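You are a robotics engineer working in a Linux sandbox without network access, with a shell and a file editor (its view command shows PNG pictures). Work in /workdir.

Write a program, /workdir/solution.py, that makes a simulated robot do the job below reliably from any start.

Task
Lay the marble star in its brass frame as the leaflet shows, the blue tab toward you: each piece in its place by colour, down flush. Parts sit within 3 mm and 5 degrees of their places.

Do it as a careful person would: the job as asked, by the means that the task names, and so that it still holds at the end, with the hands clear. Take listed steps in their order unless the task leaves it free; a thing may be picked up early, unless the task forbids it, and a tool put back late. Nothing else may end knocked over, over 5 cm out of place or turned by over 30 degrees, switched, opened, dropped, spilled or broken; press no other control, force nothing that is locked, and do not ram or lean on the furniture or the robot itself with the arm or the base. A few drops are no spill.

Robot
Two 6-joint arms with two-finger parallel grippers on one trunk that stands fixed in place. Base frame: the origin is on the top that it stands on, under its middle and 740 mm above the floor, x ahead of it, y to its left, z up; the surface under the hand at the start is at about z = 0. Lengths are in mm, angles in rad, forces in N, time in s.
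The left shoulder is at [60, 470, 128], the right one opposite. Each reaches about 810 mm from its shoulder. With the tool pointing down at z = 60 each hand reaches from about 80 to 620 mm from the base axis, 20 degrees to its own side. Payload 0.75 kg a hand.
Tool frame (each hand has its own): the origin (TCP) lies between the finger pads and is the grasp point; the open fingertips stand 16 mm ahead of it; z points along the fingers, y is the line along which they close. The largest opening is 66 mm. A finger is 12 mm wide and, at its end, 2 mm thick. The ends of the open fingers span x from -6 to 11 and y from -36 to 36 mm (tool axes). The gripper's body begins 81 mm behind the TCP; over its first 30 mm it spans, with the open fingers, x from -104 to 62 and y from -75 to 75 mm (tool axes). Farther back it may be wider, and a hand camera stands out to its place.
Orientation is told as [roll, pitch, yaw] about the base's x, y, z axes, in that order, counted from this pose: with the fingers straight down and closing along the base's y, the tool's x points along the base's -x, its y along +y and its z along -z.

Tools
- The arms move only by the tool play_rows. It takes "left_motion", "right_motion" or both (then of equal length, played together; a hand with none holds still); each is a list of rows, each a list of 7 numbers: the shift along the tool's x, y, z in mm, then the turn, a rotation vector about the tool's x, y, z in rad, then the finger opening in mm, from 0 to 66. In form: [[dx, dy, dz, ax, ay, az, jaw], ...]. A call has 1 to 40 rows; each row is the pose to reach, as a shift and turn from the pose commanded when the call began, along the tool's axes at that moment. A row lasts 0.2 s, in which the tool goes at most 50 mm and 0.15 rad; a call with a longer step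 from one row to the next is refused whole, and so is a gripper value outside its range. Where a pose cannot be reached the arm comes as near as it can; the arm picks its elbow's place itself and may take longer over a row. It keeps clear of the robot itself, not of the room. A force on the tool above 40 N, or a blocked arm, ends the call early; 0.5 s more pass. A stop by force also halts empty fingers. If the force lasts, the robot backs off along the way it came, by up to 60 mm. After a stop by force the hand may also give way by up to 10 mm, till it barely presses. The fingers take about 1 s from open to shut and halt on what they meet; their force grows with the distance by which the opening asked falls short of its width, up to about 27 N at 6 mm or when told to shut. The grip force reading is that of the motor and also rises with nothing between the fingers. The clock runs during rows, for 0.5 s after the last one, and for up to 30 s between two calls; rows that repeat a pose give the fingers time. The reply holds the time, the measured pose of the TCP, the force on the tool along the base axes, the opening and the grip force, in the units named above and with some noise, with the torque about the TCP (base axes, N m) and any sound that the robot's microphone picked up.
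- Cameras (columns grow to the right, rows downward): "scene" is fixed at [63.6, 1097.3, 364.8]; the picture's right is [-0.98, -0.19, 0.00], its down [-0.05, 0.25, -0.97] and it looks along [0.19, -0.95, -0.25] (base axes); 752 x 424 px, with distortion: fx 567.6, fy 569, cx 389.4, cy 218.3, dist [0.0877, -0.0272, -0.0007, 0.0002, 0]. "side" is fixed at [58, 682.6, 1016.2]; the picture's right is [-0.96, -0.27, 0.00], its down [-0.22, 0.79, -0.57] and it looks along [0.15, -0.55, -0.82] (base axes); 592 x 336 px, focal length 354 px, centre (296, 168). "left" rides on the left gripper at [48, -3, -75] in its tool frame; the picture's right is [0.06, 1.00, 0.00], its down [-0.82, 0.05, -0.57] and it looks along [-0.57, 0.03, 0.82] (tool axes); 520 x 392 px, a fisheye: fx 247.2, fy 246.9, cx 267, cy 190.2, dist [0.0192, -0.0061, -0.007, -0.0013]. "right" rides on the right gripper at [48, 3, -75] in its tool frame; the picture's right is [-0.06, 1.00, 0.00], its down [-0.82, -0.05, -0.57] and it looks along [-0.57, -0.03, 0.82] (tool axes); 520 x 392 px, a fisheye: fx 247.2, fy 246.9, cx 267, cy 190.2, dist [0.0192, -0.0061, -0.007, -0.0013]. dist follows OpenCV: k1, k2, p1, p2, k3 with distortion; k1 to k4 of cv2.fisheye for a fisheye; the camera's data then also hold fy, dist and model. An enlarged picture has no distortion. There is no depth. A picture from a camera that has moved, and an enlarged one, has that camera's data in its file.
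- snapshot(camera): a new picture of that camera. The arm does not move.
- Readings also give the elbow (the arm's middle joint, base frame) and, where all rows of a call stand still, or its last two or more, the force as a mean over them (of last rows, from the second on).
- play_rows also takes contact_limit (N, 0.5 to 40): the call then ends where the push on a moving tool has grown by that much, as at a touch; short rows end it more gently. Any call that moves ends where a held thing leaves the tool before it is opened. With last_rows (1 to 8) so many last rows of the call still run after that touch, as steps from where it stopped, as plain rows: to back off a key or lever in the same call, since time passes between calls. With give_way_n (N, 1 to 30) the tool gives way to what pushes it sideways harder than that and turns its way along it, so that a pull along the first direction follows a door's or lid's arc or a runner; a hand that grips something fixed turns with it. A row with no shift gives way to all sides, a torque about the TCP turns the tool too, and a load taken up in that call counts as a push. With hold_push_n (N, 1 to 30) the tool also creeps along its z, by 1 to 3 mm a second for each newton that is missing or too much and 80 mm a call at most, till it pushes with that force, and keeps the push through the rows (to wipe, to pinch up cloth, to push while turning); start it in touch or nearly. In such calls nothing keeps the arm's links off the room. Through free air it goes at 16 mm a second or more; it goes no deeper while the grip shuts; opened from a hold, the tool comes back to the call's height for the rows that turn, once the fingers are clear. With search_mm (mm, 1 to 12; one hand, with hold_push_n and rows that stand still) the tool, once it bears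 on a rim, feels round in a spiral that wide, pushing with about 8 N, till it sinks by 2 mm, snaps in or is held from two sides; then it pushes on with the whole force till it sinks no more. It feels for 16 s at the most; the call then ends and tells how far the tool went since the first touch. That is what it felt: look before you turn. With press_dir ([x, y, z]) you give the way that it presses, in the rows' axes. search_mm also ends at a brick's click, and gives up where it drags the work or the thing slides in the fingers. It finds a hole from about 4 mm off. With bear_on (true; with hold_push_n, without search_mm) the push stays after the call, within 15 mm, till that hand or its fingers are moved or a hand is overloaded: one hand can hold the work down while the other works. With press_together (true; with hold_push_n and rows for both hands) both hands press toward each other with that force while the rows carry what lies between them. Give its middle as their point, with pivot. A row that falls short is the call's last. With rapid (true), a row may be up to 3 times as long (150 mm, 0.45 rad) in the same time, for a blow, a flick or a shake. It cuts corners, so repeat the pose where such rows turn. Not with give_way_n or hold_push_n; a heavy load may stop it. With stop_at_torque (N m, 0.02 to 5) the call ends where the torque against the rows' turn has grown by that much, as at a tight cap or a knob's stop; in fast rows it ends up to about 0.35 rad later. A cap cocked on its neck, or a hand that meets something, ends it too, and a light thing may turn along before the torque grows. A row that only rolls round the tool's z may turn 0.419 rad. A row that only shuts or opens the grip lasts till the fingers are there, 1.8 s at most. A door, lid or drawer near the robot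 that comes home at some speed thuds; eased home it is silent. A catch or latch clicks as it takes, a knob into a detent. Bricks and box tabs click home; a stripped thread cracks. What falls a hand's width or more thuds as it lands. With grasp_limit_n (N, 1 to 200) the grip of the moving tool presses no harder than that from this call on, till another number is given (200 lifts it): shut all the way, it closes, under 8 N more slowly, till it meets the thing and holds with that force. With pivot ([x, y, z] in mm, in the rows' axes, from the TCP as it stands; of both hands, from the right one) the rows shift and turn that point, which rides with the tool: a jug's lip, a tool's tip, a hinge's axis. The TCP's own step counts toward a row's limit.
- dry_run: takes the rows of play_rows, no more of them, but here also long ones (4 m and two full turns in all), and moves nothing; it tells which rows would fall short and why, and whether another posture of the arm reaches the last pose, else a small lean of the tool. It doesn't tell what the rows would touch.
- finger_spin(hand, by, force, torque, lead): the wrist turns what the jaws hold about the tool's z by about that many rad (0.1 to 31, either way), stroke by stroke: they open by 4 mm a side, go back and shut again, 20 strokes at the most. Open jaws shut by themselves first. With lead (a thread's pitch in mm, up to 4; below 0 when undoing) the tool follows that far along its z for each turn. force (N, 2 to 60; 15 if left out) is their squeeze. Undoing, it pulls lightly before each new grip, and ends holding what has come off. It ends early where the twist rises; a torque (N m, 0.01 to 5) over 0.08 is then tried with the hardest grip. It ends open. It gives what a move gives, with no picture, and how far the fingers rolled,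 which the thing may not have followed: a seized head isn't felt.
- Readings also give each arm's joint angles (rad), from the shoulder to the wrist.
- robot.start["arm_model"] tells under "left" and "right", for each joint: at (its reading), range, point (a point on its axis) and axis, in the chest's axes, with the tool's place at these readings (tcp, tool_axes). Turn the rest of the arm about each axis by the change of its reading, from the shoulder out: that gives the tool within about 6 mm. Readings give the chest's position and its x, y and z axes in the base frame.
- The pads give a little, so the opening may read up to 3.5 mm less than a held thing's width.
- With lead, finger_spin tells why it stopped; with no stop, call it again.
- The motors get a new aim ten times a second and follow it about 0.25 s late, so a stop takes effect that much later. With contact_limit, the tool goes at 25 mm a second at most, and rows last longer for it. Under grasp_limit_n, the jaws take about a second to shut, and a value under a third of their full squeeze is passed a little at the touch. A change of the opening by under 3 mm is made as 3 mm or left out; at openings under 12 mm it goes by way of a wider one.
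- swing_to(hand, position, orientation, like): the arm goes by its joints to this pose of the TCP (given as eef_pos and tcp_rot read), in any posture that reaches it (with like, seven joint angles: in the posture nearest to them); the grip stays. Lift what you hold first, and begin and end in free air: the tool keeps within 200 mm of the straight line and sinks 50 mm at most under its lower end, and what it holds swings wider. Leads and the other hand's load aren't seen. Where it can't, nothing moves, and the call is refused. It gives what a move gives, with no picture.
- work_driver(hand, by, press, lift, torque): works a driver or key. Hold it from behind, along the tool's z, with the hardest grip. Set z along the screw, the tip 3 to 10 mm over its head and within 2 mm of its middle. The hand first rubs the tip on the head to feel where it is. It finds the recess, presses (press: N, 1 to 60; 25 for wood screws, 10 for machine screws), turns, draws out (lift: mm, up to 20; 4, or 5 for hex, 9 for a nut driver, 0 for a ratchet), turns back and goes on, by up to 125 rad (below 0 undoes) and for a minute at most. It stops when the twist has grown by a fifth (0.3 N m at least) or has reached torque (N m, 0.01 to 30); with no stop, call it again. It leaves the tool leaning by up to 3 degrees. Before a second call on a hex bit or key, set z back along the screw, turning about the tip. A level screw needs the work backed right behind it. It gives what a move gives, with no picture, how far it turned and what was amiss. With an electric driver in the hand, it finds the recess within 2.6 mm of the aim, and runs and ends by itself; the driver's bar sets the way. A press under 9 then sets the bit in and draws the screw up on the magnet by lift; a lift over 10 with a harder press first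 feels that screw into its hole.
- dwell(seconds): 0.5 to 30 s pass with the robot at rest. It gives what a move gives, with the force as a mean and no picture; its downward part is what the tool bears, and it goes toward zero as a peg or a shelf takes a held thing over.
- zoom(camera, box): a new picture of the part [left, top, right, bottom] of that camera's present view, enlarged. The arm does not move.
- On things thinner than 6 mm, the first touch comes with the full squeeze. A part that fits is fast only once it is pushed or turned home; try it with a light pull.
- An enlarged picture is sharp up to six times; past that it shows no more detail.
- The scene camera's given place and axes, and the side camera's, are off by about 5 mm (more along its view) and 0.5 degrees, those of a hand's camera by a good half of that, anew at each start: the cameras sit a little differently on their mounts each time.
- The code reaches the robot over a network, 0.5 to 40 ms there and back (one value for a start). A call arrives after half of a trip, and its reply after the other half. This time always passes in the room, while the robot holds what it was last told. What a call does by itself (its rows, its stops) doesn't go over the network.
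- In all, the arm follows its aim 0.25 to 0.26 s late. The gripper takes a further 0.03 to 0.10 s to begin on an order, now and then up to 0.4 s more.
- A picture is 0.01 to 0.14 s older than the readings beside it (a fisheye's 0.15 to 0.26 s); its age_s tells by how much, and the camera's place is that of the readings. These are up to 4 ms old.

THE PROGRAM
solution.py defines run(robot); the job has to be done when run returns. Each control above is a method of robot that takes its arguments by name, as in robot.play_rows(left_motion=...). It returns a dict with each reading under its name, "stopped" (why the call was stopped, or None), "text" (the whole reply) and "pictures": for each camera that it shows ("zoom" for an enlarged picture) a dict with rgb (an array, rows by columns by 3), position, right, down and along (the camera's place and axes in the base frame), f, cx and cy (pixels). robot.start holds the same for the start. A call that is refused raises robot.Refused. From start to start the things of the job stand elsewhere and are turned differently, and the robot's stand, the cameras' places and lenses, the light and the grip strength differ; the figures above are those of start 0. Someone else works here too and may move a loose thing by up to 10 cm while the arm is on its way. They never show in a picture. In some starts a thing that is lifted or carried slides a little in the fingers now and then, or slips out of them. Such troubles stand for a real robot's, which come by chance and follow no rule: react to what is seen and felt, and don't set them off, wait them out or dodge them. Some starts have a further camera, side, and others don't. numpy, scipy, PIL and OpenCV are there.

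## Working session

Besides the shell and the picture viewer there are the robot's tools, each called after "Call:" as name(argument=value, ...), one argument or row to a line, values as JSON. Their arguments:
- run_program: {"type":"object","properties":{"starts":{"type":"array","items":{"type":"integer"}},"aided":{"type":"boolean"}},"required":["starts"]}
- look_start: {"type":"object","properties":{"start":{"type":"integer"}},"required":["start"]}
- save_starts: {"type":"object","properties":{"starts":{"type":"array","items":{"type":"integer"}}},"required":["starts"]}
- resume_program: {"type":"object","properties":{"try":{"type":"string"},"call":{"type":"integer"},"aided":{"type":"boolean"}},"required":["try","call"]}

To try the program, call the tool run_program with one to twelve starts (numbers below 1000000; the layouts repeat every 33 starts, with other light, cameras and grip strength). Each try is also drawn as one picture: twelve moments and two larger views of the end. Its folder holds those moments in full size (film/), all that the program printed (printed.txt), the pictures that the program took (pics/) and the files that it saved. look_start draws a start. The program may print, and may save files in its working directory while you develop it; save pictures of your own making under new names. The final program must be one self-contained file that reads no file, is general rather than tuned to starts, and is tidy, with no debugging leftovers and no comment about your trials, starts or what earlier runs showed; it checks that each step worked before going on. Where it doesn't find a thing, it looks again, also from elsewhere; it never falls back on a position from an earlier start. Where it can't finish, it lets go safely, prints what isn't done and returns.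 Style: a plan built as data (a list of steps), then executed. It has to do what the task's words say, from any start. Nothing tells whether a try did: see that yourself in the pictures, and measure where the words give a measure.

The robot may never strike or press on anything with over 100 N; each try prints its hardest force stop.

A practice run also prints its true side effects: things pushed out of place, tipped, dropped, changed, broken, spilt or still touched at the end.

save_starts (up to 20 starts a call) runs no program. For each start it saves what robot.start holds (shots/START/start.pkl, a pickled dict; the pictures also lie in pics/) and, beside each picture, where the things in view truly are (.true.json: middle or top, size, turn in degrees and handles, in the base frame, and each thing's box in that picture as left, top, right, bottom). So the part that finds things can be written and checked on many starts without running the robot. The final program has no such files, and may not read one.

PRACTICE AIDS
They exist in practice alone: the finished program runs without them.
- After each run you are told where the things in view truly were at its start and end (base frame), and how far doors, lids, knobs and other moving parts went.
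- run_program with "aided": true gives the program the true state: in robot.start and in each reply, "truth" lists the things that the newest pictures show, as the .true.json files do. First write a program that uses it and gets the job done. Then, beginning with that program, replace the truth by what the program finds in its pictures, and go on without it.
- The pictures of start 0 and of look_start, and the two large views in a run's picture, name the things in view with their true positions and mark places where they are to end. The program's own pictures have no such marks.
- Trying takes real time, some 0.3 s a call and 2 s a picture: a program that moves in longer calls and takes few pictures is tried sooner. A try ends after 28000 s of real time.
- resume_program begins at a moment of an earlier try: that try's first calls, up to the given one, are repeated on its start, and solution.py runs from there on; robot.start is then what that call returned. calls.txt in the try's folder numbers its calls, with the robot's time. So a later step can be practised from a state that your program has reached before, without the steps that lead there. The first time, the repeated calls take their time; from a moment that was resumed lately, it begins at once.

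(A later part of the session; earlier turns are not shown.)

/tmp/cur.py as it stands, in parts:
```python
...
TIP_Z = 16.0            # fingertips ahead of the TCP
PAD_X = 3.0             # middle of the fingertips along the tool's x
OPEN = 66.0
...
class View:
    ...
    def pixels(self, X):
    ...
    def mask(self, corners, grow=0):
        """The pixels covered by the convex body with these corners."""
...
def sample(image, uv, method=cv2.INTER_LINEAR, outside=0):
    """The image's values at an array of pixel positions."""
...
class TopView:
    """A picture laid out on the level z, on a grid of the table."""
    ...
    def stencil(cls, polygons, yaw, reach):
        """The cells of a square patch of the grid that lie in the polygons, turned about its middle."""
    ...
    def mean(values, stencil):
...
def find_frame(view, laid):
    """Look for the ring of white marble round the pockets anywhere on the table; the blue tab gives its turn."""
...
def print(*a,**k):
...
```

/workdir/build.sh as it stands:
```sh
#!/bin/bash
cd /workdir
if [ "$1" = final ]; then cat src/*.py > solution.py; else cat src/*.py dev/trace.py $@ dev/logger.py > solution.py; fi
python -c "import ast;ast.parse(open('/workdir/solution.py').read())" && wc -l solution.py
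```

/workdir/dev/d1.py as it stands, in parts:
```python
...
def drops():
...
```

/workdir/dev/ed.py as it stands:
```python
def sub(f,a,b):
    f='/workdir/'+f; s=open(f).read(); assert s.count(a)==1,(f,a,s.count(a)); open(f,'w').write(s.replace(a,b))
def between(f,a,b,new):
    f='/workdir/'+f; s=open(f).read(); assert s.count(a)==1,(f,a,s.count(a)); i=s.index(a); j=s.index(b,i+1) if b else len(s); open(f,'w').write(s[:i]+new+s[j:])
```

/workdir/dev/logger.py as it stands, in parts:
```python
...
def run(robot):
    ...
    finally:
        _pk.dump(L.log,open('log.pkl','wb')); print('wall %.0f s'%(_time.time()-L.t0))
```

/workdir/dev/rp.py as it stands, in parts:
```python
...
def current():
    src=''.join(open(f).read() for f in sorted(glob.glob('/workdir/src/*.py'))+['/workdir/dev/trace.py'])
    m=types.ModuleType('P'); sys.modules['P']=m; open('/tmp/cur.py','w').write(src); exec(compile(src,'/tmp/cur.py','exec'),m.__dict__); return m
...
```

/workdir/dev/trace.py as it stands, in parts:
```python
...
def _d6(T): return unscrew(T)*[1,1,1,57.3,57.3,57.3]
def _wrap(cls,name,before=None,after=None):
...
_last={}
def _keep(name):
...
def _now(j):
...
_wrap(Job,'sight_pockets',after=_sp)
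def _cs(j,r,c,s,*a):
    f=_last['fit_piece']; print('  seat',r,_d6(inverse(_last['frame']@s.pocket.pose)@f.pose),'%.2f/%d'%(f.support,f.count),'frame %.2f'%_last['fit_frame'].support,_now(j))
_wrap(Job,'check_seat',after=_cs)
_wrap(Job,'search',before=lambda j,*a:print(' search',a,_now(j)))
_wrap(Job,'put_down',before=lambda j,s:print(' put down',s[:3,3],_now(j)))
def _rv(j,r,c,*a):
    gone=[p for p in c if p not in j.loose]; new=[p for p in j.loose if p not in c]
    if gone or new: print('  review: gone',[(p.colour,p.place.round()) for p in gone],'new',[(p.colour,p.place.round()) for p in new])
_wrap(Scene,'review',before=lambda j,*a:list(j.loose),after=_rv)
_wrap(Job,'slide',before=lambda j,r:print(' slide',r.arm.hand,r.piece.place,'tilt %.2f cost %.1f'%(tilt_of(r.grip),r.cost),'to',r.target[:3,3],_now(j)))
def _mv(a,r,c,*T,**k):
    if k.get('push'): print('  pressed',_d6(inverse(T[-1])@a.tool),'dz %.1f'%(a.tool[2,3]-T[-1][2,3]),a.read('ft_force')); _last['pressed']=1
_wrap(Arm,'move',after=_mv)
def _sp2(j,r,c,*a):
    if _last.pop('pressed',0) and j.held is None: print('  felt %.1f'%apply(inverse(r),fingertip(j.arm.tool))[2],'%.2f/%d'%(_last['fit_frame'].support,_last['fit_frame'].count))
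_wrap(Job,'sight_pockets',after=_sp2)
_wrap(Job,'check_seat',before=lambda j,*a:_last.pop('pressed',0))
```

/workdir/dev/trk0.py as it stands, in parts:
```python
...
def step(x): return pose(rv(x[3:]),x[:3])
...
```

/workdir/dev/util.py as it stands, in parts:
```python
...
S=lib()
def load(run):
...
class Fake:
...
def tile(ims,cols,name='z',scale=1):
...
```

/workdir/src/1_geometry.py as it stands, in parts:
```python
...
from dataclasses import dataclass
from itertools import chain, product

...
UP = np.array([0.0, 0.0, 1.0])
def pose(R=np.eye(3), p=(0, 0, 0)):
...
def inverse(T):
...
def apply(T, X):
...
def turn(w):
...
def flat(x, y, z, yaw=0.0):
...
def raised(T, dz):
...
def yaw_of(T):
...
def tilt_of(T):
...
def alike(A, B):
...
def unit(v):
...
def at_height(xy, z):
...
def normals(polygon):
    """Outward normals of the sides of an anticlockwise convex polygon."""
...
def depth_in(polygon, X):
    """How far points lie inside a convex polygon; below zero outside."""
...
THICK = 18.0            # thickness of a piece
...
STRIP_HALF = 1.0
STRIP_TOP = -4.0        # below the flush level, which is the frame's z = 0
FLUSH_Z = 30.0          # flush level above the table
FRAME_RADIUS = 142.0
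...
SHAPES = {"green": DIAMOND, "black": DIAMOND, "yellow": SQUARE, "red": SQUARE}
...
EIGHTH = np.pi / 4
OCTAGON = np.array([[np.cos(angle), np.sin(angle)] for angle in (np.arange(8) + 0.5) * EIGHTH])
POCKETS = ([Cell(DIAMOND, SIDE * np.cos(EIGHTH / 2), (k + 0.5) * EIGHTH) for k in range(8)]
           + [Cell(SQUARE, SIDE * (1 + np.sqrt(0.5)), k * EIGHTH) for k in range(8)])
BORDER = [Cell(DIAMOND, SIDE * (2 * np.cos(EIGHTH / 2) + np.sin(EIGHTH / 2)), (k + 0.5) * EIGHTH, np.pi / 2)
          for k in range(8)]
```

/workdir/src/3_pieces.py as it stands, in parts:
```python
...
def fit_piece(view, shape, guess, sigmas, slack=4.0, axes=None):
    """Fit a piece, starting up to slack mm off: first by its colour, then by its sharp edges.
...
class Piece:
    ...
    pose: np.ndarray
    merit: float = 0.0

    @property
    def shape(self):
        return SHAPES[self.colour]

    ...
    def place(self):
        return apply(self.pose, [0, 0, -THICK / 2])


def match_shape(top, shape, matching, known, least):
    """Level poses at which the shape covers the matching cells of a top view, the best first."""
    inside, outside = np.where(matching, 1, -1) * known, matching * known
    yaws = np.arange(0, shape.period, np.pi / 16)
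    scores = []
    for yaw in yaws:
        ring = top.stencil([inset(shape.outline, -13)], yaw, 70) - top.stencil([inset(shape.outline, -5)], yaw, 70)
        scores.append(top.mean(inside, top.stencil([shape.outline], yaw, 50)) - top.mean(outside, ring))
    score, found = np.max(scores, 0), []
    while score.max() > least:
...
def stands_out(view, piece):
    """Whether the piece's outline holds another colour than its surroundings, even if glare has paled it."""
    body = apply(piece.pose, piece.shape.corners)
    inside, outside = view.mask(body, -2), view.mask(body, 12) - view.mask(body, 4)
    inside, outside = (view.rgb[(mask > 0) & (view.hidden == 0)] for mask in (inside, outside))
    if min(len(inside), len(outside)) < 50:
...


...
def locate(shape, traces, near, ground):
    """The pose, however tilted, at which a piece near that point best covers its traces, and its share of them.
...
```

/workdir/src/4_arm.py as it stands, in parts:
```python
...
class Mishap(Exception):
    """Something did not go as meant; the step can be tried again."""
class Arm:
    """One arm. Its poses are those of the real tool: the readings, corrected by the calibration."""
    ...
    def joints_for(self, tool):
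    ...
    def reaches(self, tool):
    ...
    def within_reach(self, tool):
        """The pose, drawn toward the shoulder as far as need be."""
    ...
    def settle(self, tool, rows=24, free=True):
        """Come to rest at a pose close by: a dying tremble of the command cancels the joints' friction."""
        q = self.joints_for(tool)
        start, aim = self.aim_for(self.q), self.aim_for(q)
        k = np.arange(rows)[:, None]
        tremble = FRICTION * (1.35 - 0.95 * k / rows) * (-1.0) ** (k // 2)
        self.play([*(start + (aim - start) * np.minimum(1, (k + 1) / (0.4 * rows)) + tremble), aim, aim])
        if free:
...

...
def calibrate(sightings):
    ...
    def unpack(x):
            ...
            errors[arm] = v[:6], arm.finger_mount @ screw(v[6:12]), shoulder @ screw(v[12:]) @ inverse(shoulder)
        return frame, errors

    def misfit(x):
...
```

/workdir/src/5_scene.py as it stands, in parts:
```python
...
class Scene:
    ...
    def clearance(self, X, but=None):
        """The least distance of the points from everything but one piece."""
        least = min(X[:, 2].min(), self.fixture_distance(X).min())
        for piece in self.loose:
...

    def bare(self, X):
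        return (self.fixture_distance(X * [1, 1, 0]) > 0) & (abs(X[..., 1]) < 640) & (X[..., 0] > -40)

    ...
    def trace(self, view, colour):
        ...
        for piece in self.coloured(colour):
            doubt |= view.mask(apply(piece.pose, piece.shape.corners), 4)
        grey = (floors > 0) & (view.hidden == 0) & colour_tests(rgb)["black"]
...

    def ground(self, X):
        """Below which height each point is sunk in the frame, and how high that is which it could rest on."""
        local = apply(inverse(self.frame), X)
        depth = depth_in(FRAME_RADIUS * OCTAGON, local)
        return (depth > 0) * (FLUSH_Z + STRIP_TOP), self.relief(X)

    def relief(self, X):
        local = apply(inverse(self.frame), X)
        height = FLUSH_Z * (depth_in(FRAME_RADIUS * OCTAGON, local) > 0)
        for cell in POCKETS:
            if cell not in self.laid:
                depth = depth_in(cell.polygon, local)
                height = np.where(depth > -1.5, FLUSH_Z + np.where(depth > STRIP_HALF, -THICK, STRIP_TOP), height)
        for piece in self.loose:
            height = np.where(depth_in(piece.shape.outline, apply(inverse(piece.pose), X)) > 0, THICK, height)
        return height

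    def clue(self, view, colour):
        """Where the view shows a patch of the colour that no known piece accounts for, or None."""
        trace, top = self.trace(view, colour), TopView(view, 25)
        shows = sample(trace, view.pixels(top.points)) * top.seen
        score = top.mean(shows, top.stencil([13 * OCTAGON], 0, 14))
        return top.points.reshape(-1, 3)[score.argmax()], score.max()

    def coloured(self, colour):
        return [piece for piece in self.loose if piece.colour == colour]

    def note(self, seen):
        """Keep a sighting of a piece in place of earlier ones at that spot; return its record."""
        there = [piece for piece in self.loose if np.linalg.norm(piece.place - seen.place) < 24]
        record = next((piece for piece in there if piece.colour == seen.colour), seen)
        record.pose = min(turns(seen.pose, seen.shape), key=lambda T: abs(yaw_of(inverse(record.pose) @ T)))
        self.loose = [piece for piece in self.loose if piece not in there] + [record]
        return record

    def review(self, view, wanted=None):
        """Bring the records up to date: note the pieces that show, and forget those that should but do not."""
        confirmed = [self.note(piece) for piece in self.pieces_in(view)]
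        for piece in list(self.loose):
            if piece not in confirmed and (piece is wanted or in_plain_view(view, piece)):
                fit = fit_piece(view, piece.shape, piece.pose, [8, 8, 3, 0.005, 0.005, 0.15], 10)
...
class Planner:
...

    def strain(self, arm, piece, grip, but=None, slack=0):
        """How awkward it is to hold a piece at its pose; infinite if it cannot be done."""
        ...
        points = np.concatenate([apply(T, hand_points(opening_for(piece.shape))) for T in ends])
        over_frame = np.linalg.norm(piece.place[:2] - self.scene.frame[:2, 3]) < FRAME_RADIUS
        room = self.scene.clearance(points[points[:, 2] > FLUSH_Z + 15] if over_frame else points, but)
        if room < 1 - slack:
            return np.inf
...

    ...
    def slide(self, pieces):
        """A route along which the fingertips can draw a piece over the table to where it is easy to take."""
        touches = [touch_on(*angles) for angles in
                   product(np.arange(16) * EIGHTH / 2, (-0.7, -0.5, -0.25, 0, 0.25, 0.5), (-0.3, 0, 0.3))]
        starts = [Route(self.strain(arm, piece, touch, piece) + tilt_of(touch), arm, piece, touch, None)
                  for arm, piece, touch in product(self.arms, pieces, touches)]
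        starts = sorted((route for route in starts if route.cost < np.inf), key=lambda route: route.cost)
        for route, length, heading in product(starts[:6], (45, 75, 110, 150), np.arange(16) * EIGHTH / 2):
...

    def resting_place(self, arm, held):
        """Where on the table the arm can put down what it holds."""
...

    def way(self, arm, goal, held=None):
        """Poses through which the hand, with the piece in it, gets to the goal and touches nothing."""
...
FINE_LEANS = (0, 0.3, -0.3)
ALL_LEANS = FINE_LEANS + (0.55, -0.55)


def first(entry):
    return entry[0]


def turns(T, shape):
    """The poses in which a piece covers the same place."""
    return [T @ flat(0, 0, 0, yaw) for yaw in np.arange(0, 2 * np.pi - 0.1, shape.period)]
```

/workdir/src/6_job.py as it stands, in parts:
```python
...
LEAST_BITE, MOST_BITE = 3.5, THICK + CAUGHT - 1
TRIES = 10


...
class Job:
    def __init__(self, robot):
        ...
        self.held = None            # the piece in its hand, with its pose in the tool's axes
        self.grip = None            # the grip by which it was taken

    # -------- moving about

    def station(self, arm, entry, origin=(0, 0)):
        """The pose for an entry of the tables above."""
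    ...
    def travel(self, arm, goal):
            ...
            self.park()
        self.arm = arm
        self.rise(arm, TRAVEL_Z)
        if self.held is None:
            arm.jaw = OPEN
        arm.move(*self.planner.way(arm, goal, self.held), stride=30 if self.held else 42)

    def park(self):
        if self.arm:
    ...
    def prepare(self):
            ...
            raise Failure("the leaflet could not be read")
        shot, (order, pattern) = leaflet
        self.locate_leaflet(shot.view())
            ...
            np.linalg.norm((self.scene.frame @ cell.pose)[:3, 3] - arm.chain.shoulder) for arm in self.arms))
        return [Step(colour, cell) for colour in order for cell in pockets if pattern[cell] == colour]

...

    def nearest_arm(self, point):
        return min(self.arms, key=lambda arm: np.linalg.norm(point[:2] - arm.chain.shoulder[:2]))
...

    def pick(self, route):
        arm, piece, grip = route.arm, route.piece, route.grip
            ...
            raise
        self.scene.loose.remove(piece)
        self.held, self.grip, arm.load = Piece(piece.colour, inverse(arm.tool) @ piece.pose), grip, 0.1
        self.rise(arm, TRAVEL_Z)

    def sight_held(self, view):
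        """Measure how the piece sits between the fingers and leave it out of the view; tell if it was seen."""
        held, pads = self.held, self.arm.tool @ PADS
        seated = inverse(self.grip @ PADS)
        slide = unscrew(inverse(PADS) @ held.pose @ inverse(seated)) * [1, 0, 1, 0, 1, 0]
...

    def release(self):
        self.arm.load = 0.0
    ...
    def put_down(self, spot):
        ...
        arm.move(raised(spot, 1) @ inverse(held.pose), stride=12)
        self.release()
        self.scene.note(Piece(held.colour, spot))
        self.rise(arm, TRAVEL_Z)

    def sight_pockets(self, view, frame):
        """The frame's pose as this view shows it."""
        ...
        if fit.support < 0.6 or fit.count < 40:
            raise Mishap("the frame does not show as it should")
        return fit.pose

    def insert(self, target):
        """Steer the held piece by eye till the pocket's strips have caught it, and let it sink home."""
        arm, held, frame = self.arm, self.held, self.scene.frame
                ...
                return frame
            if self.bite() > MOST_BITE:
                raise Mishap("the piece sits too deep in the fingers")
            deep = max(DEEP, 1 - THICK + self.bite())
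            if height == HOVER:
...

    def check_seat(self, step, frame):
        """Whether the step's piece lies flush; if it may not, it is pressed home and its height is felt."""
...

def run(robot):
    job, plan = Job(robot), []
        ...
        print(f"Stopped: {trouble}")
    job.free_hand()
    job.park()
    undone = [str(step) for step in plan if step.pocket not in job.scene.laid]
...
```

```bash
cd /workdir && cp -r src /tmp/src_before_rescue && cat > /tmp/e1.py <<'EOF'
import sys; sys.path.insert(0,'/workdir/dev')
from ed import *
# ---- pieces
sub('src/3_pieces.py','''        return apply(self.pose, [0, 0, -THICK / 2])

''','''        return apply(self.pose, [0, 0, -THICK / 2])

    @property
    def corners(self):
        return apply(self.pose, self.shape.corners)

    def distance(self, X):
        """At most how far the points are from the piece; below zero inside it."""
        local = apply(inverse(self.pose), X)
        return np.maximum(-depth_in(self.shape.outline, local), abs(local[..., 2] + THICK / 2) - THICK / 2)

''')
sub('src/3_pieces.py','''    body = apply(piece.pose, piece.shape.corners)
    inside, outside = view.mask(body, -2), view.mask(body, 12) - view.mask(body, 4)
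''','''    inside, outside = view.mask(piece.corners, -2), view.mask(piece.corners, 12) - view.mask(piece.corners, 4)
''')
# ---- arm
sub('src/4_arm.py','''        q = self.joints_for(tool)
        start, aim = self.aim_for(self.q), self.aim_for(q)
''','''        q = self.joints_for(tool)
        if q is None:
            raise Mishap("the arm cannot get there")
        start, aim = self.aim_for(self.q), self.aim_for(q)
''')
# ---- scene
between('src/5_scene.py','''        least = min(X[:, 2].min(), self.fixture_distance(X).min())''','''    def bare(self, X):''','''        pieces = [piece.distance(X).min() for piece in self.loose if piece is not but]
        return min(X[:, 2].min(), self.fixture_distance(X).min(), *pieces)

''')
sub('src/5_scene.py','doubt |= view.mask(apply(piece.pose, piece.shape.corners), 4)','doubt |= view.mask(piece.corners, 4)')
between('src/5_scene.py','''    def ground(self, X):''','''    def coloured(self, colour):''','''    def ground(self, X):
        """Below which height each point is sunk in the frame, and how high that is which it could rest on."""
        local = apply(inverse(self.frame), X)
        depth = depth_in(FRAME_RADIUS * OCTAGON, local)
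        return (depth > 0) * (FLUSH_Z + STRIP_TOP), self.relief(X)

    def relief(self, X):
        local = apply(inverse(self.frame), X)
        height = FLUSH_Z * (depth_in(FRAME_RADIUS * OCTAGON, local) > 0)
        for cell in POCKETS:
            if cell not in self.laid:
                depth = depth_in(cell.polygon, local)
                height = np.where(depth > -1.5, FLUSH_Z + np.where(depth > STRIP_HALF, -THICK, STRIP_TOP), height)
        for piece in self.loose:
            height = np.where(depth_in(piece.shape.outline, apply(inverse(piece.pose), X)) > 0, THICK, height)
        return height

    def headroom(self, X):
        """How high the points are above the table, the loose pieces, and the frame with its strips and marble."""
        local = apply(inverse(self.frame), X)
        tops = [(depth_in(FRAME_RADIUS * OCTAGON, local) > -2) * (FLUSH_Z + STRIP_TOP)]
        tops += [(depth_in(cell.polygon, local) > -1) * FLUSH_Z for cell in chain(BORDER, self.laid)]
        tops += [(piece.distance(X * [1, 1, 0] + UP) < 2) * THICK for piece in self.loose]
        return X[..., 2] - np.max(tops, 0)

    def newcomers(self, view, colour):
        """The pieces of the colour that seem to lie flat on the table where none is known."""
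        return [seen for seen in self.pieces_in(view) if seen.colour == colour
                and all(np.linalg.norm(seen.place - piece.place) > 24 for piece in self.coloured(colour))]

    def clue(self, view, colour):
        """Where the view shows a patch of the colour that no known piece accounts for, or None."""
        for piece in self.newcomers(view, colour):
            return piece.place
        trace, top = self.trace(view, colour), TopView(view, 25)
        shows = sample(trace, view.pixels(top.points)) * top.seen
        score = top.mean(shows, top.stencil([13 * OCTAGON], 0, 14))
        return top.points.reshape(-1, 3)[score.argmax()] if score.max() > 0.5 else None

    def pocket_of(self, piece):
        """The empty pocket in which the piece seems to lie, or None."""
        return next((cell for cell in POCKETS if cell.shape is piece.shape and cell not in self.laid
                     and any(alike(T, self.frame @ cell.pose) for T in turns(piece.pose, piece.shape))), None)

''')
between('src/5_scene.py','''    def resting_place(self, arm, held):''','''    def way(self, arm, goal, held=None):''','''    def rescue(self, piece):
        """A route that takes a stray piece, however it lies, by two opposite faces; or None."""
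        faces = [(n, piece.shape.width) for n in at_height(normals(piece.shape.outline), 0)]
        shifts = at_height(np.mgrid[-15:16:5, -24:5:1.5].reshape(2, -1).T, 0)[:, [0, 2, 1]] - [PAD_X, 0, TIP_Z]
        options = []
        for (normal, width), lean in product(faces + [(UP, THICK), (-UP, THICK)], ALL_LEANS):
            y = piece.pose[:3, :3] @ normal
            if abs(y[2]) > 0.55:
                continue
            x = unit(np.cross(UP, y))
            axes = pose(np.stack([x, y, np.cross(x, y)], 1) @ turn([0, lean, 0]), piece.place)
            pads = np.array(list(product((-1, 2, 5, 8), (1 - width / 2, width / 2 - 1), np.arange(8.5, 16))))
            touching = piece.distance(apply(axes, shifts[:, None] + pads)).reshape(-1, 4, 2, 8) < 0
            hold = np.minimum(*np.moveaxis(touching.mean((1, 3)), 1, 0))
            sweep = np.concatenate([hand_points(gap)[:18] for gap in (width, width + SPARE)])
            room = self.scene.headroom(apply(axes, shifts[:, None] + sweep)).min(1)
            cost = 2 * tilt_of(axes) - 4 * np.sqrt(hold) + np.linalg.norm(shifts + [PAD_X, 0, TIP_Z], axis=1) / 25
            cost[(hold < 0.15) | (room < 0.5)] = np.inf
            options += [(cost[k], axes @ flat(*shifts[k]), width) for k in np.argsort(cost)[:3] if cost[k] < np.inf]
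        routes = [Route(cost + self.strain(arm, piece, inverse(piece.pose) @ tool, slack=2, above=FLUSH_Z + 15), arm,
                        piece, inverse(piece.pose) @ tool, None) for cost, tool, _ in options for arm in self.arms]
        return min((route for route in routes if route.cost < np.inf), key=cost_of, default=None)

    def nudge(self, piece, twist):
        """A route along which the fingertips draw a stray piece off the frame's rim, out of a pocket, or over."""
        corners = piece.corners
        weights = np.exp(corners[:, 2] / 6)
        point = weights @ corners / weights.sum()
        while piece.distance(point) < 0:
            point = point + 0.5 * UP
        out = piece.place - self.scene.frame[:3, 3]
        uphill = -piece.pose[:3, 2] * [1, 1, 0]
        way = out if np.linalg.norm(out[:2]) > FRAME_RADIUS - 25 and tilt_of(piece.pose) < 1.2 else uphill
        if np.linalg.norm(out[:2]) > FRAME_RADIUS and way @ out < 0:
            way = -way
        start = Piece(piece.colour, flat(*point, np.arctan2(way[1], way[0]) + twist))
        routes = [Route(self.strain(arm, start, touch, slack=2, above=FLUSH_Z + 15) + tilt_of(touch), arm, start, touch,
                        start.pose @ flat(30, 0, 0)) for arm, touch in product(self.arms, TOUCHES)]
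        return min((route for route in routes if route.cost < np.inf), key=cost_of, default=None)

    def resting_place(self, arm, held):
        """The pose, as level as the wrist allows, in which the arm can put down what it holds."""
        now, grip = arm.tool @ held.pose, inverse(held.pose)
        normal = now[:3, 2] * np.sign(now[2, 2])
        levellings = [pose(turn(unit(np.cross(normal, UP)) * angle)) for angle in np.linspace(tilt_of(now), 0, 30)]
        now = next((T for T in levellings if tilt_of(T @ arm.tool) < 0.65), np.eye(4)) @ now
        lowest = Piece(held.colour, pose(now[:3, :3])).corners[:, 2].min()
        for x, y in self.scene.free_spots(arm.tool[:2, 3]):
            for swing in (0, 0.7, -0.7, 1.4, -1.4):
                spot = flat(x, y, -lowest, swing) @ pose(now[:3, :3])
                if self.strain(arm, Piece(held.colour, spot), grip) < 3:
                    return spot
        raise Mishap("there is no room to put the piece down")

''')
sub('src/5_scene.py','def strain(self, arm, piece, grip, but=None, slack=0):','def strain(self, arm, piece, grip, but=None, slack=0, above=-np.inf):')
sub('src/5_scene.py','''        over_frame = np.linalg.norm(piece.place[:2] - self.scene.frame[:2, 3]) < FRAME_RADIUS
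        room = self.scene.clearance(points[points[:, 2] > FLUSH_Z + 15] if over_frame else points, but)
''','''        if np.linalg.norm(piece.place[:2] - self.scene.frame[:2, 3]) < FRAME_RADIUS:
            above = FLUSH_Z + 15
        room = self.scene.clearance(points[points[:, 2] > above], but)
''')
sub('src/5_scene.py','''        touches = [touch_on(*angles) for angles in
                   product(np.arange(16) * EIGHTH / 2, (-0.7, -0.5, -0.25, 0, 0.25, 0.5), (-0.3, 0, 0.3))]
''','')
sub('src/5_scene.py','product(self.arms, pieces, touches)]','product(self.arms, pieces, TOUCHES)]')
sub('src/5_scene.py','key=lambda route: route.cost)','key=cost_of)')
sub('src/5_scene.py','''ALL_LEANS = FINE_LEANS + (0.55, -0.55)


def first(entry):
    return entry[0]
''','''ALL_LEANS = FINE_LEANS + (0.55, -0.55)
TOUCHES = [touch_on(*angles) for angles in
           product(np.arange(16) * EIGHTH / 2, (-0.7, -0.5, -0.25, 0, 0.25, 0.5), (-0.3, 0, 0.3))]


def first(entry):
    return entry[0]


def cost_of(route):
    return route.cost
''')
EOF
python /tmp/e1.py && python - <<'EOF'
import sys; sys.path.insert(0,'/workdir/dev')
from ed import *
f='src/6_job.py'
sub(f,'TRIES = 10\n','SAFE_Z = 125.0          # of the hand, above a piece that lies nobody knows how\nACTIONS = 30            # at most, for one step\n')
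sub(f,'''        self.grip = None            # the grip by which it was taken
''','''        self.grip = None            # the grip by which it was taken
        self.lost = []              # pieces that are not where they were, each as it was last known
        self.pattern = {}           # the colour that belongs in each pocket
        self.frame_moved = False
''')
sub(f,'shot, (order, pattern) = leaflet','shot, (order, self.pattern) = leaflet')
sub(f,'if pattern[cell] == colour]','if self.pattern[cell] == colour]')
between(f,'''    def nearest_arm(self, point):''','''    def pick(self, route):''','''    def look_round(self, point):
        """Slanting views of the table round a point, from three sides."""
        arms = sorted(self.arms, key=lambda arm: np.linalg.norm((point - arm.chain.shoulder)[:2]))
        if self.arm:
            self.rise(self.arm, SAFE_Z)
        for swing in (0, 1.8, -1.8):
            for arm, share, slant, distance in product(arms, (1, 0.7, 0.4), (0.6, 0.4, 0.8, 0.2), (220, 280, 350)):
                sight = flat(*point[:2], 25, arms[0].bearing(point) + share * swing) @ pose(turn([0, -slant, 0]))
                tool = sight @ tool_pose(0, 0, distance, 0, 0.7) @ flat(*-arm.mount[:3, 3])
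                if tool[2, 3] > 110 and arm.reaches(tool) and self.scene.clearance(apply(tool, hand_points(OPEN))) > 15:
                    with suppress(Mishap):
                        self.travel(arm, tool)
                    yield arm.look()
                    break

    def look_about(self, point):
        """Views round a point, then round the frame, then all over the table."""
        yield from self.look_round(point)
        yield from self.look_round(self.scene.frame[:3, 3])
        for table, arm in product((SURVEY, SECOND_SURVEY), self.arms):
            for entry in table:
                yield self.shoot(arm, entry).view()

    def find_frame_again(self):
        for view in self.look_about(self.scene.frame[:3, 3]):
            frame = find_frame(view, self.scene.laid)
            if frame is not None:
                self.scene.frame, self.frame_moved = flat(*frame[:2, 3], FLUSH_Z, yaw_of(frame)), False
                return
        raise Failure("the frame was not found")

    def search(self, lost):
        """Find a lost piece; return it, and whether it lies flat on the table."""
        barren = []
        for view in self.look_about(lost.place):
            point = self.scene.clue(view, lost.colour)
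            if point is None or any(np.linalg.norm(point - other) < 25 for other in barren):
                continue
            views = list(self.look_round(point))
            seen = [piece for view in views for piece in self.scene.newcomers(view, lost.colour)]
            for a, b in combinations(seen, 2):
                if np.linalg.norm(a.place - b.place) < 4:
                    return a, True
            traces = [(view, self.scene.trace(view, lost.colour)) for view in views]
            T, share = locate(lost.shape, traces, point, self.scene.ground)
            if share > 0.3:
                return Piece(lost.colour, T), False
            barren.append(point)
        raise Failure(f"a {lost.colour} piece cannot be found")

    # -------- handling a piece

    def approach(self, route):
        """Go above the route's piece and make sure that it is still there."""
        arm, piece = route.arm, route.piece
        count = len(self.scene.coloured(piece.colour))
        self.travel(arm, overhead(piece.pose) @ route.grip)
        self.scene.review(arm.look(), piece)
        if piece not in self.scene.loose:
            if len(self.scene.coloured(piece.colour)) < count:
                self.lost.append(piece)
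            raise Mishap("the piece is no longer where it was")
        if self.planner.strain(arm, piece, route.grip, piece, slack=2) == np.inf:
            raise Mishap("the piece cannot be taken that way")

    def draw(self, route):
        """Press the shut fingertips on the route's piece and draw it to its target."""
        arm, piece, touch = route.arm, route.piece, route.grip
        arm.jaw = 0.0
        arm.move(raised(piece.pose, 10) @ touch, stride=8)
        arm.move(raised(piece.pose, -2) @ touch, raised(route.target, -2) @ touch, stride=5, push=7)
        piece.pose = route.target
        self.rise(arm, TRAVEL_Z)

''')
sub(f,'''        self.scene.loose.remove(piece)
        self.held, self.grip, arm.load = Piece(piece.colour, inverse(arm.tool) @ piece.pose), grip, 0.1
        self.rise(arm, TRAVEL_Z)
''','''        self.scene.loose.remove(piece)
        self.lift(route)

    def lift(self, route):
        arm, piece = route.arm, route.piece
        self.held, self.grip, arm.load = Piece(piece.colour, inverse(arm.tool) @ piece.pose), route.grip, 0.1
        self.rise(arm, (overhead(piece.pose) @ route.grip)[2, 3])
''')
between(f,'''    def release(self):''','''    def sight_pockets(self, view, frame):''','''    def release(self, spare):
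        """Open the fingers by so much, and return the piece where it then was."""
        arm, held = self.arm, self.held
        arm.load = 0.0
        arm.grip(min(OPEN, arm.gap + spare))
        self.held = None
        return Piece(held.colour, arm.tool @ held.pose)

    def put_down(self, spot):
        arm, grip = self.arm, inverse(self.held.pose)
        self.travel(arm, overhead(spot) @ grip)
        arm.move(raised(spot, 1) @ grip, stride=12)
        if tilt_of(spot) < 0.05:
            self.scene.note(Piece(self.release(12).colour, spot))
        else:
            self.lost.append(self.release(OPEN))
        self.rise(arm, TRAVEL_Z)

''')
sub(f,'''            raise Mishap("the frame does not show as it should")
''','''            self.frame_moved = True
            raise Mishap("the frame does not show as it should")
''')
sub(f,'''                self.release()
                return frame
''','''                return frame
''')
sub(f,'''            if self.bite() > MOST_BITE:
                raise Mishap("the piece sits too deep in the fingers")
''','''            if self.bite() > MOST_BITE or tilt_of(held.pose @ self.grip) > 0.2:
                raise Mishap("the piece has shifted too far in the fingers")
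''')
sub(f,'till the pocket\'s strips have caught it, and let it sink home."""','till the pocket\'s strips have caught it; return the frame as last seen."""')
between(f,'''    def check_seat(self, step, frame):''','''def run(robot):''','''    def is_flush(self, pocket, frame):
        """Whether the piece under the hand lies flush; if it may not, it is pressed home and its height is felt."""
        arm = self.arm
        view = arm.look()
        frame = self.sight_pockets(view, frame)
        home = frame @ pocket.pose
        fit = fit_piece(view, pocket.shape, home, [1, 1, 5, 0.05, 0.05, 0.02])
        seat = inverse(home) @ fit.pose
        if fit.support > 0.7 and abs(seat[2, 3]) < 1.8 and tilt_of(seat) < 0.06:
            return True
        touch = flat(*(home[:3, 3] - fingertip(arm.tool))) @ arm.tool
        arm.grip(0)
        arm.move(raised(touch, 12), raised(touch, -2), stride=6, push=8)
        frame = self.sight_pockets(arm.look(), frame)
        height = apply(inverse(frame), fingertip(arm.tool))[2]
        self.rise(arm, TRAVEL_Z)
        return abs(height) < 2

    def book(self, piece, pocket, frame):
        """Count the lost piece as laid in the pocket if it lies flush there."""
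        self.scene.laid[pocket] = piece.colour
        flush = False
        try:
            flush = self.is_flush(pocket, frame)
        finally:
            if flush:
                self.lost.remove(piece)
            else:
                del self.scene.laid[pocket]
        return flush

    # -------- a step of the plan

    def free_hand(self):
        """After a mishap: put down what the hand still holds, or note it as lost."""
        arm = self.arm
        arm.grip(0)
        if arm.gap > THICK / 2:
            self.rise(arm, TRAVEL_Z)
            self.put_down(self.planner.resting_place(arm, self.held))
        else:
            self.lost.append(self.release(0))

    def retrieve(self, lost):
        """Find a lost piece and, unless it lies well, do one thing toward getting it flat on the table."""
        found, level = self.search(lost)
        if level:
            self.lost.remove(lost)
            self.scene.note(found)
            return
        lost.pose = found.pose
        pocket = self.scene.pocket_of(lost)
        if pocket and self.pattern[pocket] == lost.colour:
            home = Piece(lost.colour, self.scene.frame @ pocket.pose)
            route = self.planner.route([home], [home.pose], ALL_LEANS)
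            self.travel(route.arm, overhead(home.pose) @ route.grip)
            route.arm.move(raised(home.pose, 40) @ route.grip)
            if self.book(lost, pocket, self.scene.frame):
                return
        lost.tries += 1
        if lost.tries % 3 and (route := self.planner.rescue(lost)):
            self.seize(route)
        elif route := self.planner.nudge(lost, 0.6 * np.sin(2 * lost.tries - 2)):
            self.travel(route.arm, raised(route.piece.pose, 60) @ route.grip)
            self.draw(route)

    def seize(self, route):
        """Take up a stray piece."""
        arm, tool = route.arm, route.piece.pose @ route.grip
        self.travel(arm, arm.within_reach(raised(tool, 70)))
        arm.jaw = opening_for(route.piece.shape)
        arm.move(tool @ flat(0, 0, -25))
        arm.move(tool @ flat(0, 0, -4), stride=7)
        arm.settle(tool, 12, free=False)
        arm.grip(0)
        if arm.gap < THICK - 4:
            raise Mishap("the fingers missed the piece")
        self.lost.remove(route.piece)
        self.lift(route)

    def advance(self, step):
        """Lay a piece for the step or, if all are awkward to get at, move one to a better place."""
        pieces = self.scene.coloured(step.colour)
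        targets = turns(self.scene.frame @ step.pocket.pose, step.pocket.shape)
        if not pieces:
            self.lost.append(Piece(step.colour, targets[0]))
        elif route := self.planner.route(pieces, targets, FINE_LEANS):
            self.pick(route)
            frame = self.insert(route.target)
            self.lost.append(self.release(12))
            self.arm.jaw = OPEN
            self.arm.move(self.arm.within_reach(raised(self.arm.tool, 35)))
            if not self.book(self.lost[-1], step.pocket, frame):
                raise Mishap("the piece does not lie flush")
        elif route := self.planner.relay(pieces, targets):
            self.pick(route)
            self.put_down(route.target)
        elif route := self.planner.slide(pieces):
            self.approach(route)
            self.draw(route)
        elif self.planner.shunned:
            self.planner.shunned.clear()
        else:
            raise Failure(f"no {step.colour} piece can be brought to its pocket")

    def lay(self, step):
        for _ in range(ACTIONS):
            try:
                if self.held:
                    self.free_hand()
                elif self.frame_moved:
                    self.find_frame_again()
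                elif self.lost:
                    self.retrieve(self.lost[-1])
                elif step.pocket not in self.scene.laid:
                    self.advance(step)
                else:
                    return
            except Mishap as mishap:
                print(f"{step}: {mishap}")
        raise Failure(f"the {step} could not be laid")


''')
sub(f,'''    job.free_hand()
    job.park()''','''    if job.held:
        job.free_hand()
    job.park()''')
sub(f,'''        self.arm = arm
        self.rise(arm, TRAVEL_Z)
        if self.held is None:
            arm.jaw = OPEN
''','''        self.arm = arm
        if self.held is None and arm.jaw == 0:
            arm.grip(OPEN)
        self.rise(arm, TRAVEL_Z)
        if self.held is None:
            arm.jaw = OPEN
''')
sub('src/3_pieces.py','''    merit: float = 0.0

    @property
    def shape''','''    merit: float = 0.0
    tries: int = 0          # to take it up where it has fallen

    @property
    def shape''')
sub('src/1_base.py' if False else 'src/'+sorted(__import__('os').listdir('/workdir/src'))[0],'from itertools import chain, product','from itertools import chain, combinations, product')
EOF
ls src
```

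```text
1_geometry.py
2_vision.py
3_pieces.py
4_arm.py
5_scene.py
6_job.py
```

```bash
cd /workdir && python - <<'EOF'
import sys; sys.path.insert(0,'/workdir/dev')
from ed import *
sub('src/5_scene.py','for gap in (width, width + SPARE)])','for gap in (width, opening_for(piece.shape))])')
sub('src/5_scene.py','(cost[k], axes @ flat(*shifts[k]), width)','(cost[k], axes @ flat(*shifts[k]))')
sub('src/5_scene.py','for cost, tool, _ in options','for cost, tool in options')
f='dev/trace.py'
between(f,'def _cs(j,r,c,s,*a):','def _rv(','''def _cs(j,r,c,s,*a):
    f=_last['fit_piece']; print('  seat',r,_d6(inverse(_last['frame']@s.pose)@f.pose),'%.2f/%d'%(f.support,f.count),'frame %.2f'%_last['fit_frame'].support,_now(j))
_wrap(Job,'is_flush',after=_cs)
def _true(j,p):
    for n,k,d in j.arms[0].robot.log[::-1][:6]:
        ts=[t for t in d.get('truth') or [] if t['name'].startswith(p.colour) and np.linalg.norm(p.place-t['centre'])<40]
        if n=='snapshot' and ts:
            t=min(ts,key=lambda t:np.linalg.norm(p.place-t['centre'])); return 'err %s true z %.0f tilt %s'%((p.place-t['centre']).round(),t['centre'][2],t['tilt'])
    return ''
_finds=[]
def _s1(j,r,c,lost):
    p,level=r; print('  found',p.colour,p.place.round(),'level' if level else 'tilt %.0f share %.2f'%(57.3*tilt_of(p.pose),_last['locate'][1]),'r %.0f'%np.linalg.norm((p.place-j.scene.frame[:3,3])[:2]),_true(j,p),_now(j))
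_wrap(Job,'search',before=lambda j,p:print(' search',p.colour,p.place.round(),_now(j)),after=_s1)
_keep('locate')
_lr=Job.look_round
def _look_round(j,point):
    sc=j.scene; d=dict(point=point,colour=j.lost[-1].colour if j.lost else None,shots=[],frame=sc.frame,sheet=sc.sheet,laid={POCKETS.index(c):k for c,k in sc.laid.items()},loose=[(p.colour,p.pose.copy()) for p in sc.loose])
    _finds.append(d)
    for v in _lr(j,point):
        d['shots'].append(dict(pic=v.picture,camera=v.camera,gains=v.gains,hidden=v.hidden.copy(),truth=j.arms[0].robot.log[-1][2].get('truth'),call=len(j.arms[0].robot.log)-1)); yield v
Job.look_round=_look_round
_wrap(Job,'put_down',before=lambda j,s:print(' put down',s[:3,3],'tilt %.0f'%(57.3*tilt_of(s)),_now(j)))
def _sz(j,r):
    T=r.piece.pose@r.grip; print(' seize',r.arm.hand,'cost %.1f'%r.cost,'tip',apply(T,[3,0,16]),'cant %.2f tilt %.2f'%(T[2,1],tilt_of(T)),'face' if abs(r.grip[2,1])>.7 else 'side',_now(j))
_wrap(Job,'seize',before=_sz,after=lambda j,*a:print('  seized gap',j.arm.gap))
''')
sub(f,"_wrap(Job,'slide',before=lambda j,r:print(' slide',r.arm.hand,r.piece.place,","_wrap(Job,'draw',before=lambda j,r:print(' draw',r.arm.hand,r.piece.pose[:3,3],")
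sub(f,"_wrap(Job,'check_seat',before","_wrap(Job,'is_flush',before")
sub('dev/logger.py',"_pk.dump(L.log,open('log.pkl','wb'));","_pk.dump(L.log,open('log.pkl','wb')); _pk.dump(_finds,open('finds.pkl','wb'));")
open('dev/inject.py','w').write('''

# ---- dev only: let go of the piece on the way, to practise the recovery
_rng=np.random.default_rng(0); _left={}
_travel=Job.travel
def _drop_travel(j,arm,goal):
    if not _left:
        global _rng; _rng=np.random.default_rng(int(abs(arm.robot.start['right_eef_pos'][0]*10))+SEED); _left.update(n=0)
    held=j.held; key=len(j.scene.laid)
    if held is None or _last.get('target') is None or key in _left: return _travel(j,arm,goal)
    _left[key]=1
    if _rng.uniform()>RATE[held.colour]: return _travel(j,arm,goal)
    way=[arm.tool]
    for T in j.planner.way(arm,goal,held): way+=arm.line(way[-1],T,4)
    r=np.array([np.linalg.norm((T-j.scene.frame)[:2,3]) for T in way])
    k=int(_rng.choice(np.nonzero(r<165)[0])); a=max(0,k-13); b=min(len(way)-1,k+7)
    if a>1: _travel(j,arm,way[a])
    print(' INJECT r %.0f'%r[k],_now(j))
    arm.jaw=held.shape.width+3; arm.move(way[b]); arm.grip(arm.jaw)
    raise Mishap('let go')
Job.travel=_drop_travel
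RATE=dict(green=.6,black=1,yellow=.5,red=.5); SEED=0
''')
EOF
./build.sh dev/inject.py && cd dev && python -c "
from d1 import *
import time
log=load('../runs/014_start9'); arms=[S.Arm(Fake(log),h) for h in('left','right')]
for n,d in enumerate(drops()):
    sc=S.Scene(arms); sc.frame=d['frame']; sc.sheet=d['sheet']; sc.laid={S.POCKETS[k]:c for k,c in d['laid'].items()}; sc.loose=[S.Piece(c,P) for c,P in d['loose']]
    t=d['true']; col=d['colour']; sh=S.SHAPES[col]
    tr=[(v,sc.trace(v,col)) for v in d['views']]
    T,share=S.locate(sh,tr,np.r_[t['centre'][:2],25],sc.ground); pc=S.Piece(col,T); pl=S.Planner(arms,sc)
    t0=time.time(); r=pl.rescue(pc); t1=time.time(); q=pl.nudge(pc,0); t2=time.time()
    print(n,col,t['centre'][2],t['tilt'],'est %.0f'%(57*S.tilt_of(T)),r and ('%.1f'%r.cost,S.apply(T@r.grip,[3,0,16]).round(),'%.2f'%S.tilt_of(T@r.grip)),q and ('%.1f'%q.cost,q.piece.pose[:3,3].round()),'%.1f %.1f'%(t1-t0,t2-t1),sc.pocket_of(pc) is not None)
" | sed 's/array//g'
```

```text
1978 solution.py
0 yellow 9.0 0 est 5 ('-3.8', ([122., 285.,  10.]), '0.06') ('0.0', ([116., 281.,  20.])) 0.3 0.9 False
1 red 29.0 23 est 10 ('-3.3', ([411., 134.,  33.]), '0.05') ('0.0', ([418., 138.,  42.])) 0.3 0.7 False
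2 red 39.0 0 est 6 ('-3.9', ([347., 171.,  39.]), '0.00') ('0.0', ([345., 179.,  49.])) 0.3 0.8 False
3 red 9.0 0 est 9 ('-3.8', ([ 379., -236.,   12.]), '0.10') ('0.0', ([ 368., -242.,   23.])) 0.3 0.7 False
4 red 9.0 0 est 10 ('-4.0', ([ 368., -246.,   12.]), '0.02') ('0.0', ([ 378., -238.,   23.])) 0.3 1.1 False
5 yellow 21.0 0 est 19 ('-2.2', ([270., -20.,  39.]), '0.21') ('0.0', ([260.,  -8.,  48.])) 0.5 1.3 False
6 red 37.0 4 est 5 ('-3.9', ([376.,  34.,  41.]), '0.03') ('0.0', ([368.,  35.,  51.])) 0.3 0.8 False
7 red 25.0 90 est 85 ('-3.8', ([ 339., -184.,   24.]), '0.05') ('0.0', ([ 336., -183.,   49.])) 0.4 0.9 False
8 red 9.0 0 est 11 ('-3.7', ([282., 155.,  12.]), '0.07') ('0.0', ([295., 162.,  24.])) 0.3 0.9 False
9 yellow 25.0 57 est 57 ('-3.8', ([382., 118.,  24.]), '0.02') ('0.0', ([379., 110.,  48.])) 0.3 0.8 False
10 yellow 25.0 90 est 86 ('-3.9', ([ 315., -214.,   24.]), '0.06') ('0.0', ([ 316., -212.,   49.])) 0.3 0.8 False
11 red 29.0 23 est 15 ('-2.8', ([425., 133.,  37.]), '0.18') ('0.0', ([424., 119.,  47.])) 0.3 0.7 False
12 red 9.0 0 est 6 ('-3.9', ([349., -97.,  10.]), '0.03') ('0.0', ([353., -89.,  21.])) 0.3 0.9 False
13 yellow 9.0 0 est 11 ('-3.6', ([ 375., -237.,   13.]), '0.14') ('0.0', ([ 387., -228.,   26.])) 0.3 0.7 False
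14 red 26.0 36 est 36 ('-3.2', ([241., 178.,  25.]), '0.42') ('0.0', ([256., 163.,  52.])) 0.4 0.8 False
15 yellow 25.0 90 est 89 ('-3.9', ([267., -84.,  26.]), '0.03') ('0.0', ([268., -85.,  51.])) 0.4 1.0 False
16 yellow 28.0 19 est 13 ('-2.3', ([269.,  61.,  37.]), '0.16') ('0.0', ([276.,  73.,  44.])) 0.5 1.3 False
17 yellow 39.0 0 est 19 ('-3.6', ([250.,  18.,  43.]), '0.15') ('0.0', ([230.,  12.,  59.])) 0.5 1.5 False
18 black 34.0 38 est 3 ('-3.9', ([367., 116.,  33.]), '0.03') ('0.0', ([366., 110.,  42.])) 0.4 1.0 False
19 black 32.0 38 est 73 ('-3.3', ([345., 181.,  44.]), '0.29') ('0.0', ([355., 206.,  78.])) 0.3 0.7 False
20 black 9.0 180 est 27 ('-3.8', ([363., -95.,  23.]), '0.04') ('0.0', ([332., -87.,  47.])) 0.4 1.0 False
21 red 9.0 0 est 10 ('-3.9', ([ 387., -217.,   12.]), '0.01') ('0.0', ([ 391., -205.,   24.])) 0.3 0.7 False
22 green 9.0 180 est 6 ('-3.7', ([430., 390.,  11.]), '0.10') ('0.0', ([424., 392.,  21.])) 0.3 0.8 False
23 green 17.0 90 est 89 None ('0.0', ([265., 189.,  32.])) 0.1 0.8 False
24 red 39.0 0 est 5 ('-3.8', ([418., 148.,  41.]), '0.09') ('0.0', ([412., 143.,  51.])) 0.2 0.6 False
25 yellow 18.0 26 est 30 ('-3.6', ([ 426., -299.,   22.]), '0.06') ('0.0', ([ 424., -316.,   42.])) 0.3 0.7 False
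```

```bash
cd /workdir/dev && python -c "
from d1 import *
D=drops(); ims=[]
for n in (20,22,23,7):
    d=D[n]; t=d['true']; print(t)
    for v in d['views']:
        c=v.pixels(np.array(t['centre'])); k=2.2
        ims.append(cv2.warpAffine(np.clip(v.rgb,0,255).astype(np.uint8),np.array([[k,0,120-k*c[0]],[0,k,120-k*c[1]]]),(240,240),flags=cv2.INTER_CUBIC))
tile(ims,6)
"; python - <<'EOF'
import json
for t in json.load(open('/workdir/start0/pics/000_side.true.json')) if __import__('os').path.exists('/workdir/start0/pics/000_side.true.json') else []: print(t)
EOF
ls /workdir/shots | head -3; ls /workdir/shots/0 /workdir/shots/0/pics
```

```text
{'name': 'black marble diamond', 'centre': [361.0, -99.0, 9.0], 'size': [85.0, 36.0, 18.0], 'yaw': -5.0, 'tilt': 180, 'foot_top_z': [0.0, 18.0]}
{'name': 'green marble diamond', 'centre': [430.0, 387.0, 9.0], 'size': [85.0, 36.0, 18.0], 'yaw': 172.0, 'tilt': 180, 'foot_top_z': [0.0, 18.0]}
{'name': 'green marble diamond', 'centre': [263.0, 188.0, 17.0], 'size': [85.0, 36.0, 18.0], 'yaw': -135.0, 'tilt': 90, 'foot_top_z': [-16.0, 50.0]}
{'name': 'red marble square', 'centre': [338.0, -182.0, 25.0], 'size': [49.0, 49.0, 18.0], 'yaw': -180.0, 'tilt': 90, 'foot_top_z': [0.0, 49.0]}
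0
1
10
/workdir/shots/0:
pics
start.pkl

/workdir/shots/0/pics:
000_left.json
000_left.png
000_left.true.json
000_right.json
000_right.png
000_right.true.json
000_scene.json
000_scene.png
000_scene.true.json
000_side.json
000_side.png
000_side.true.json
```

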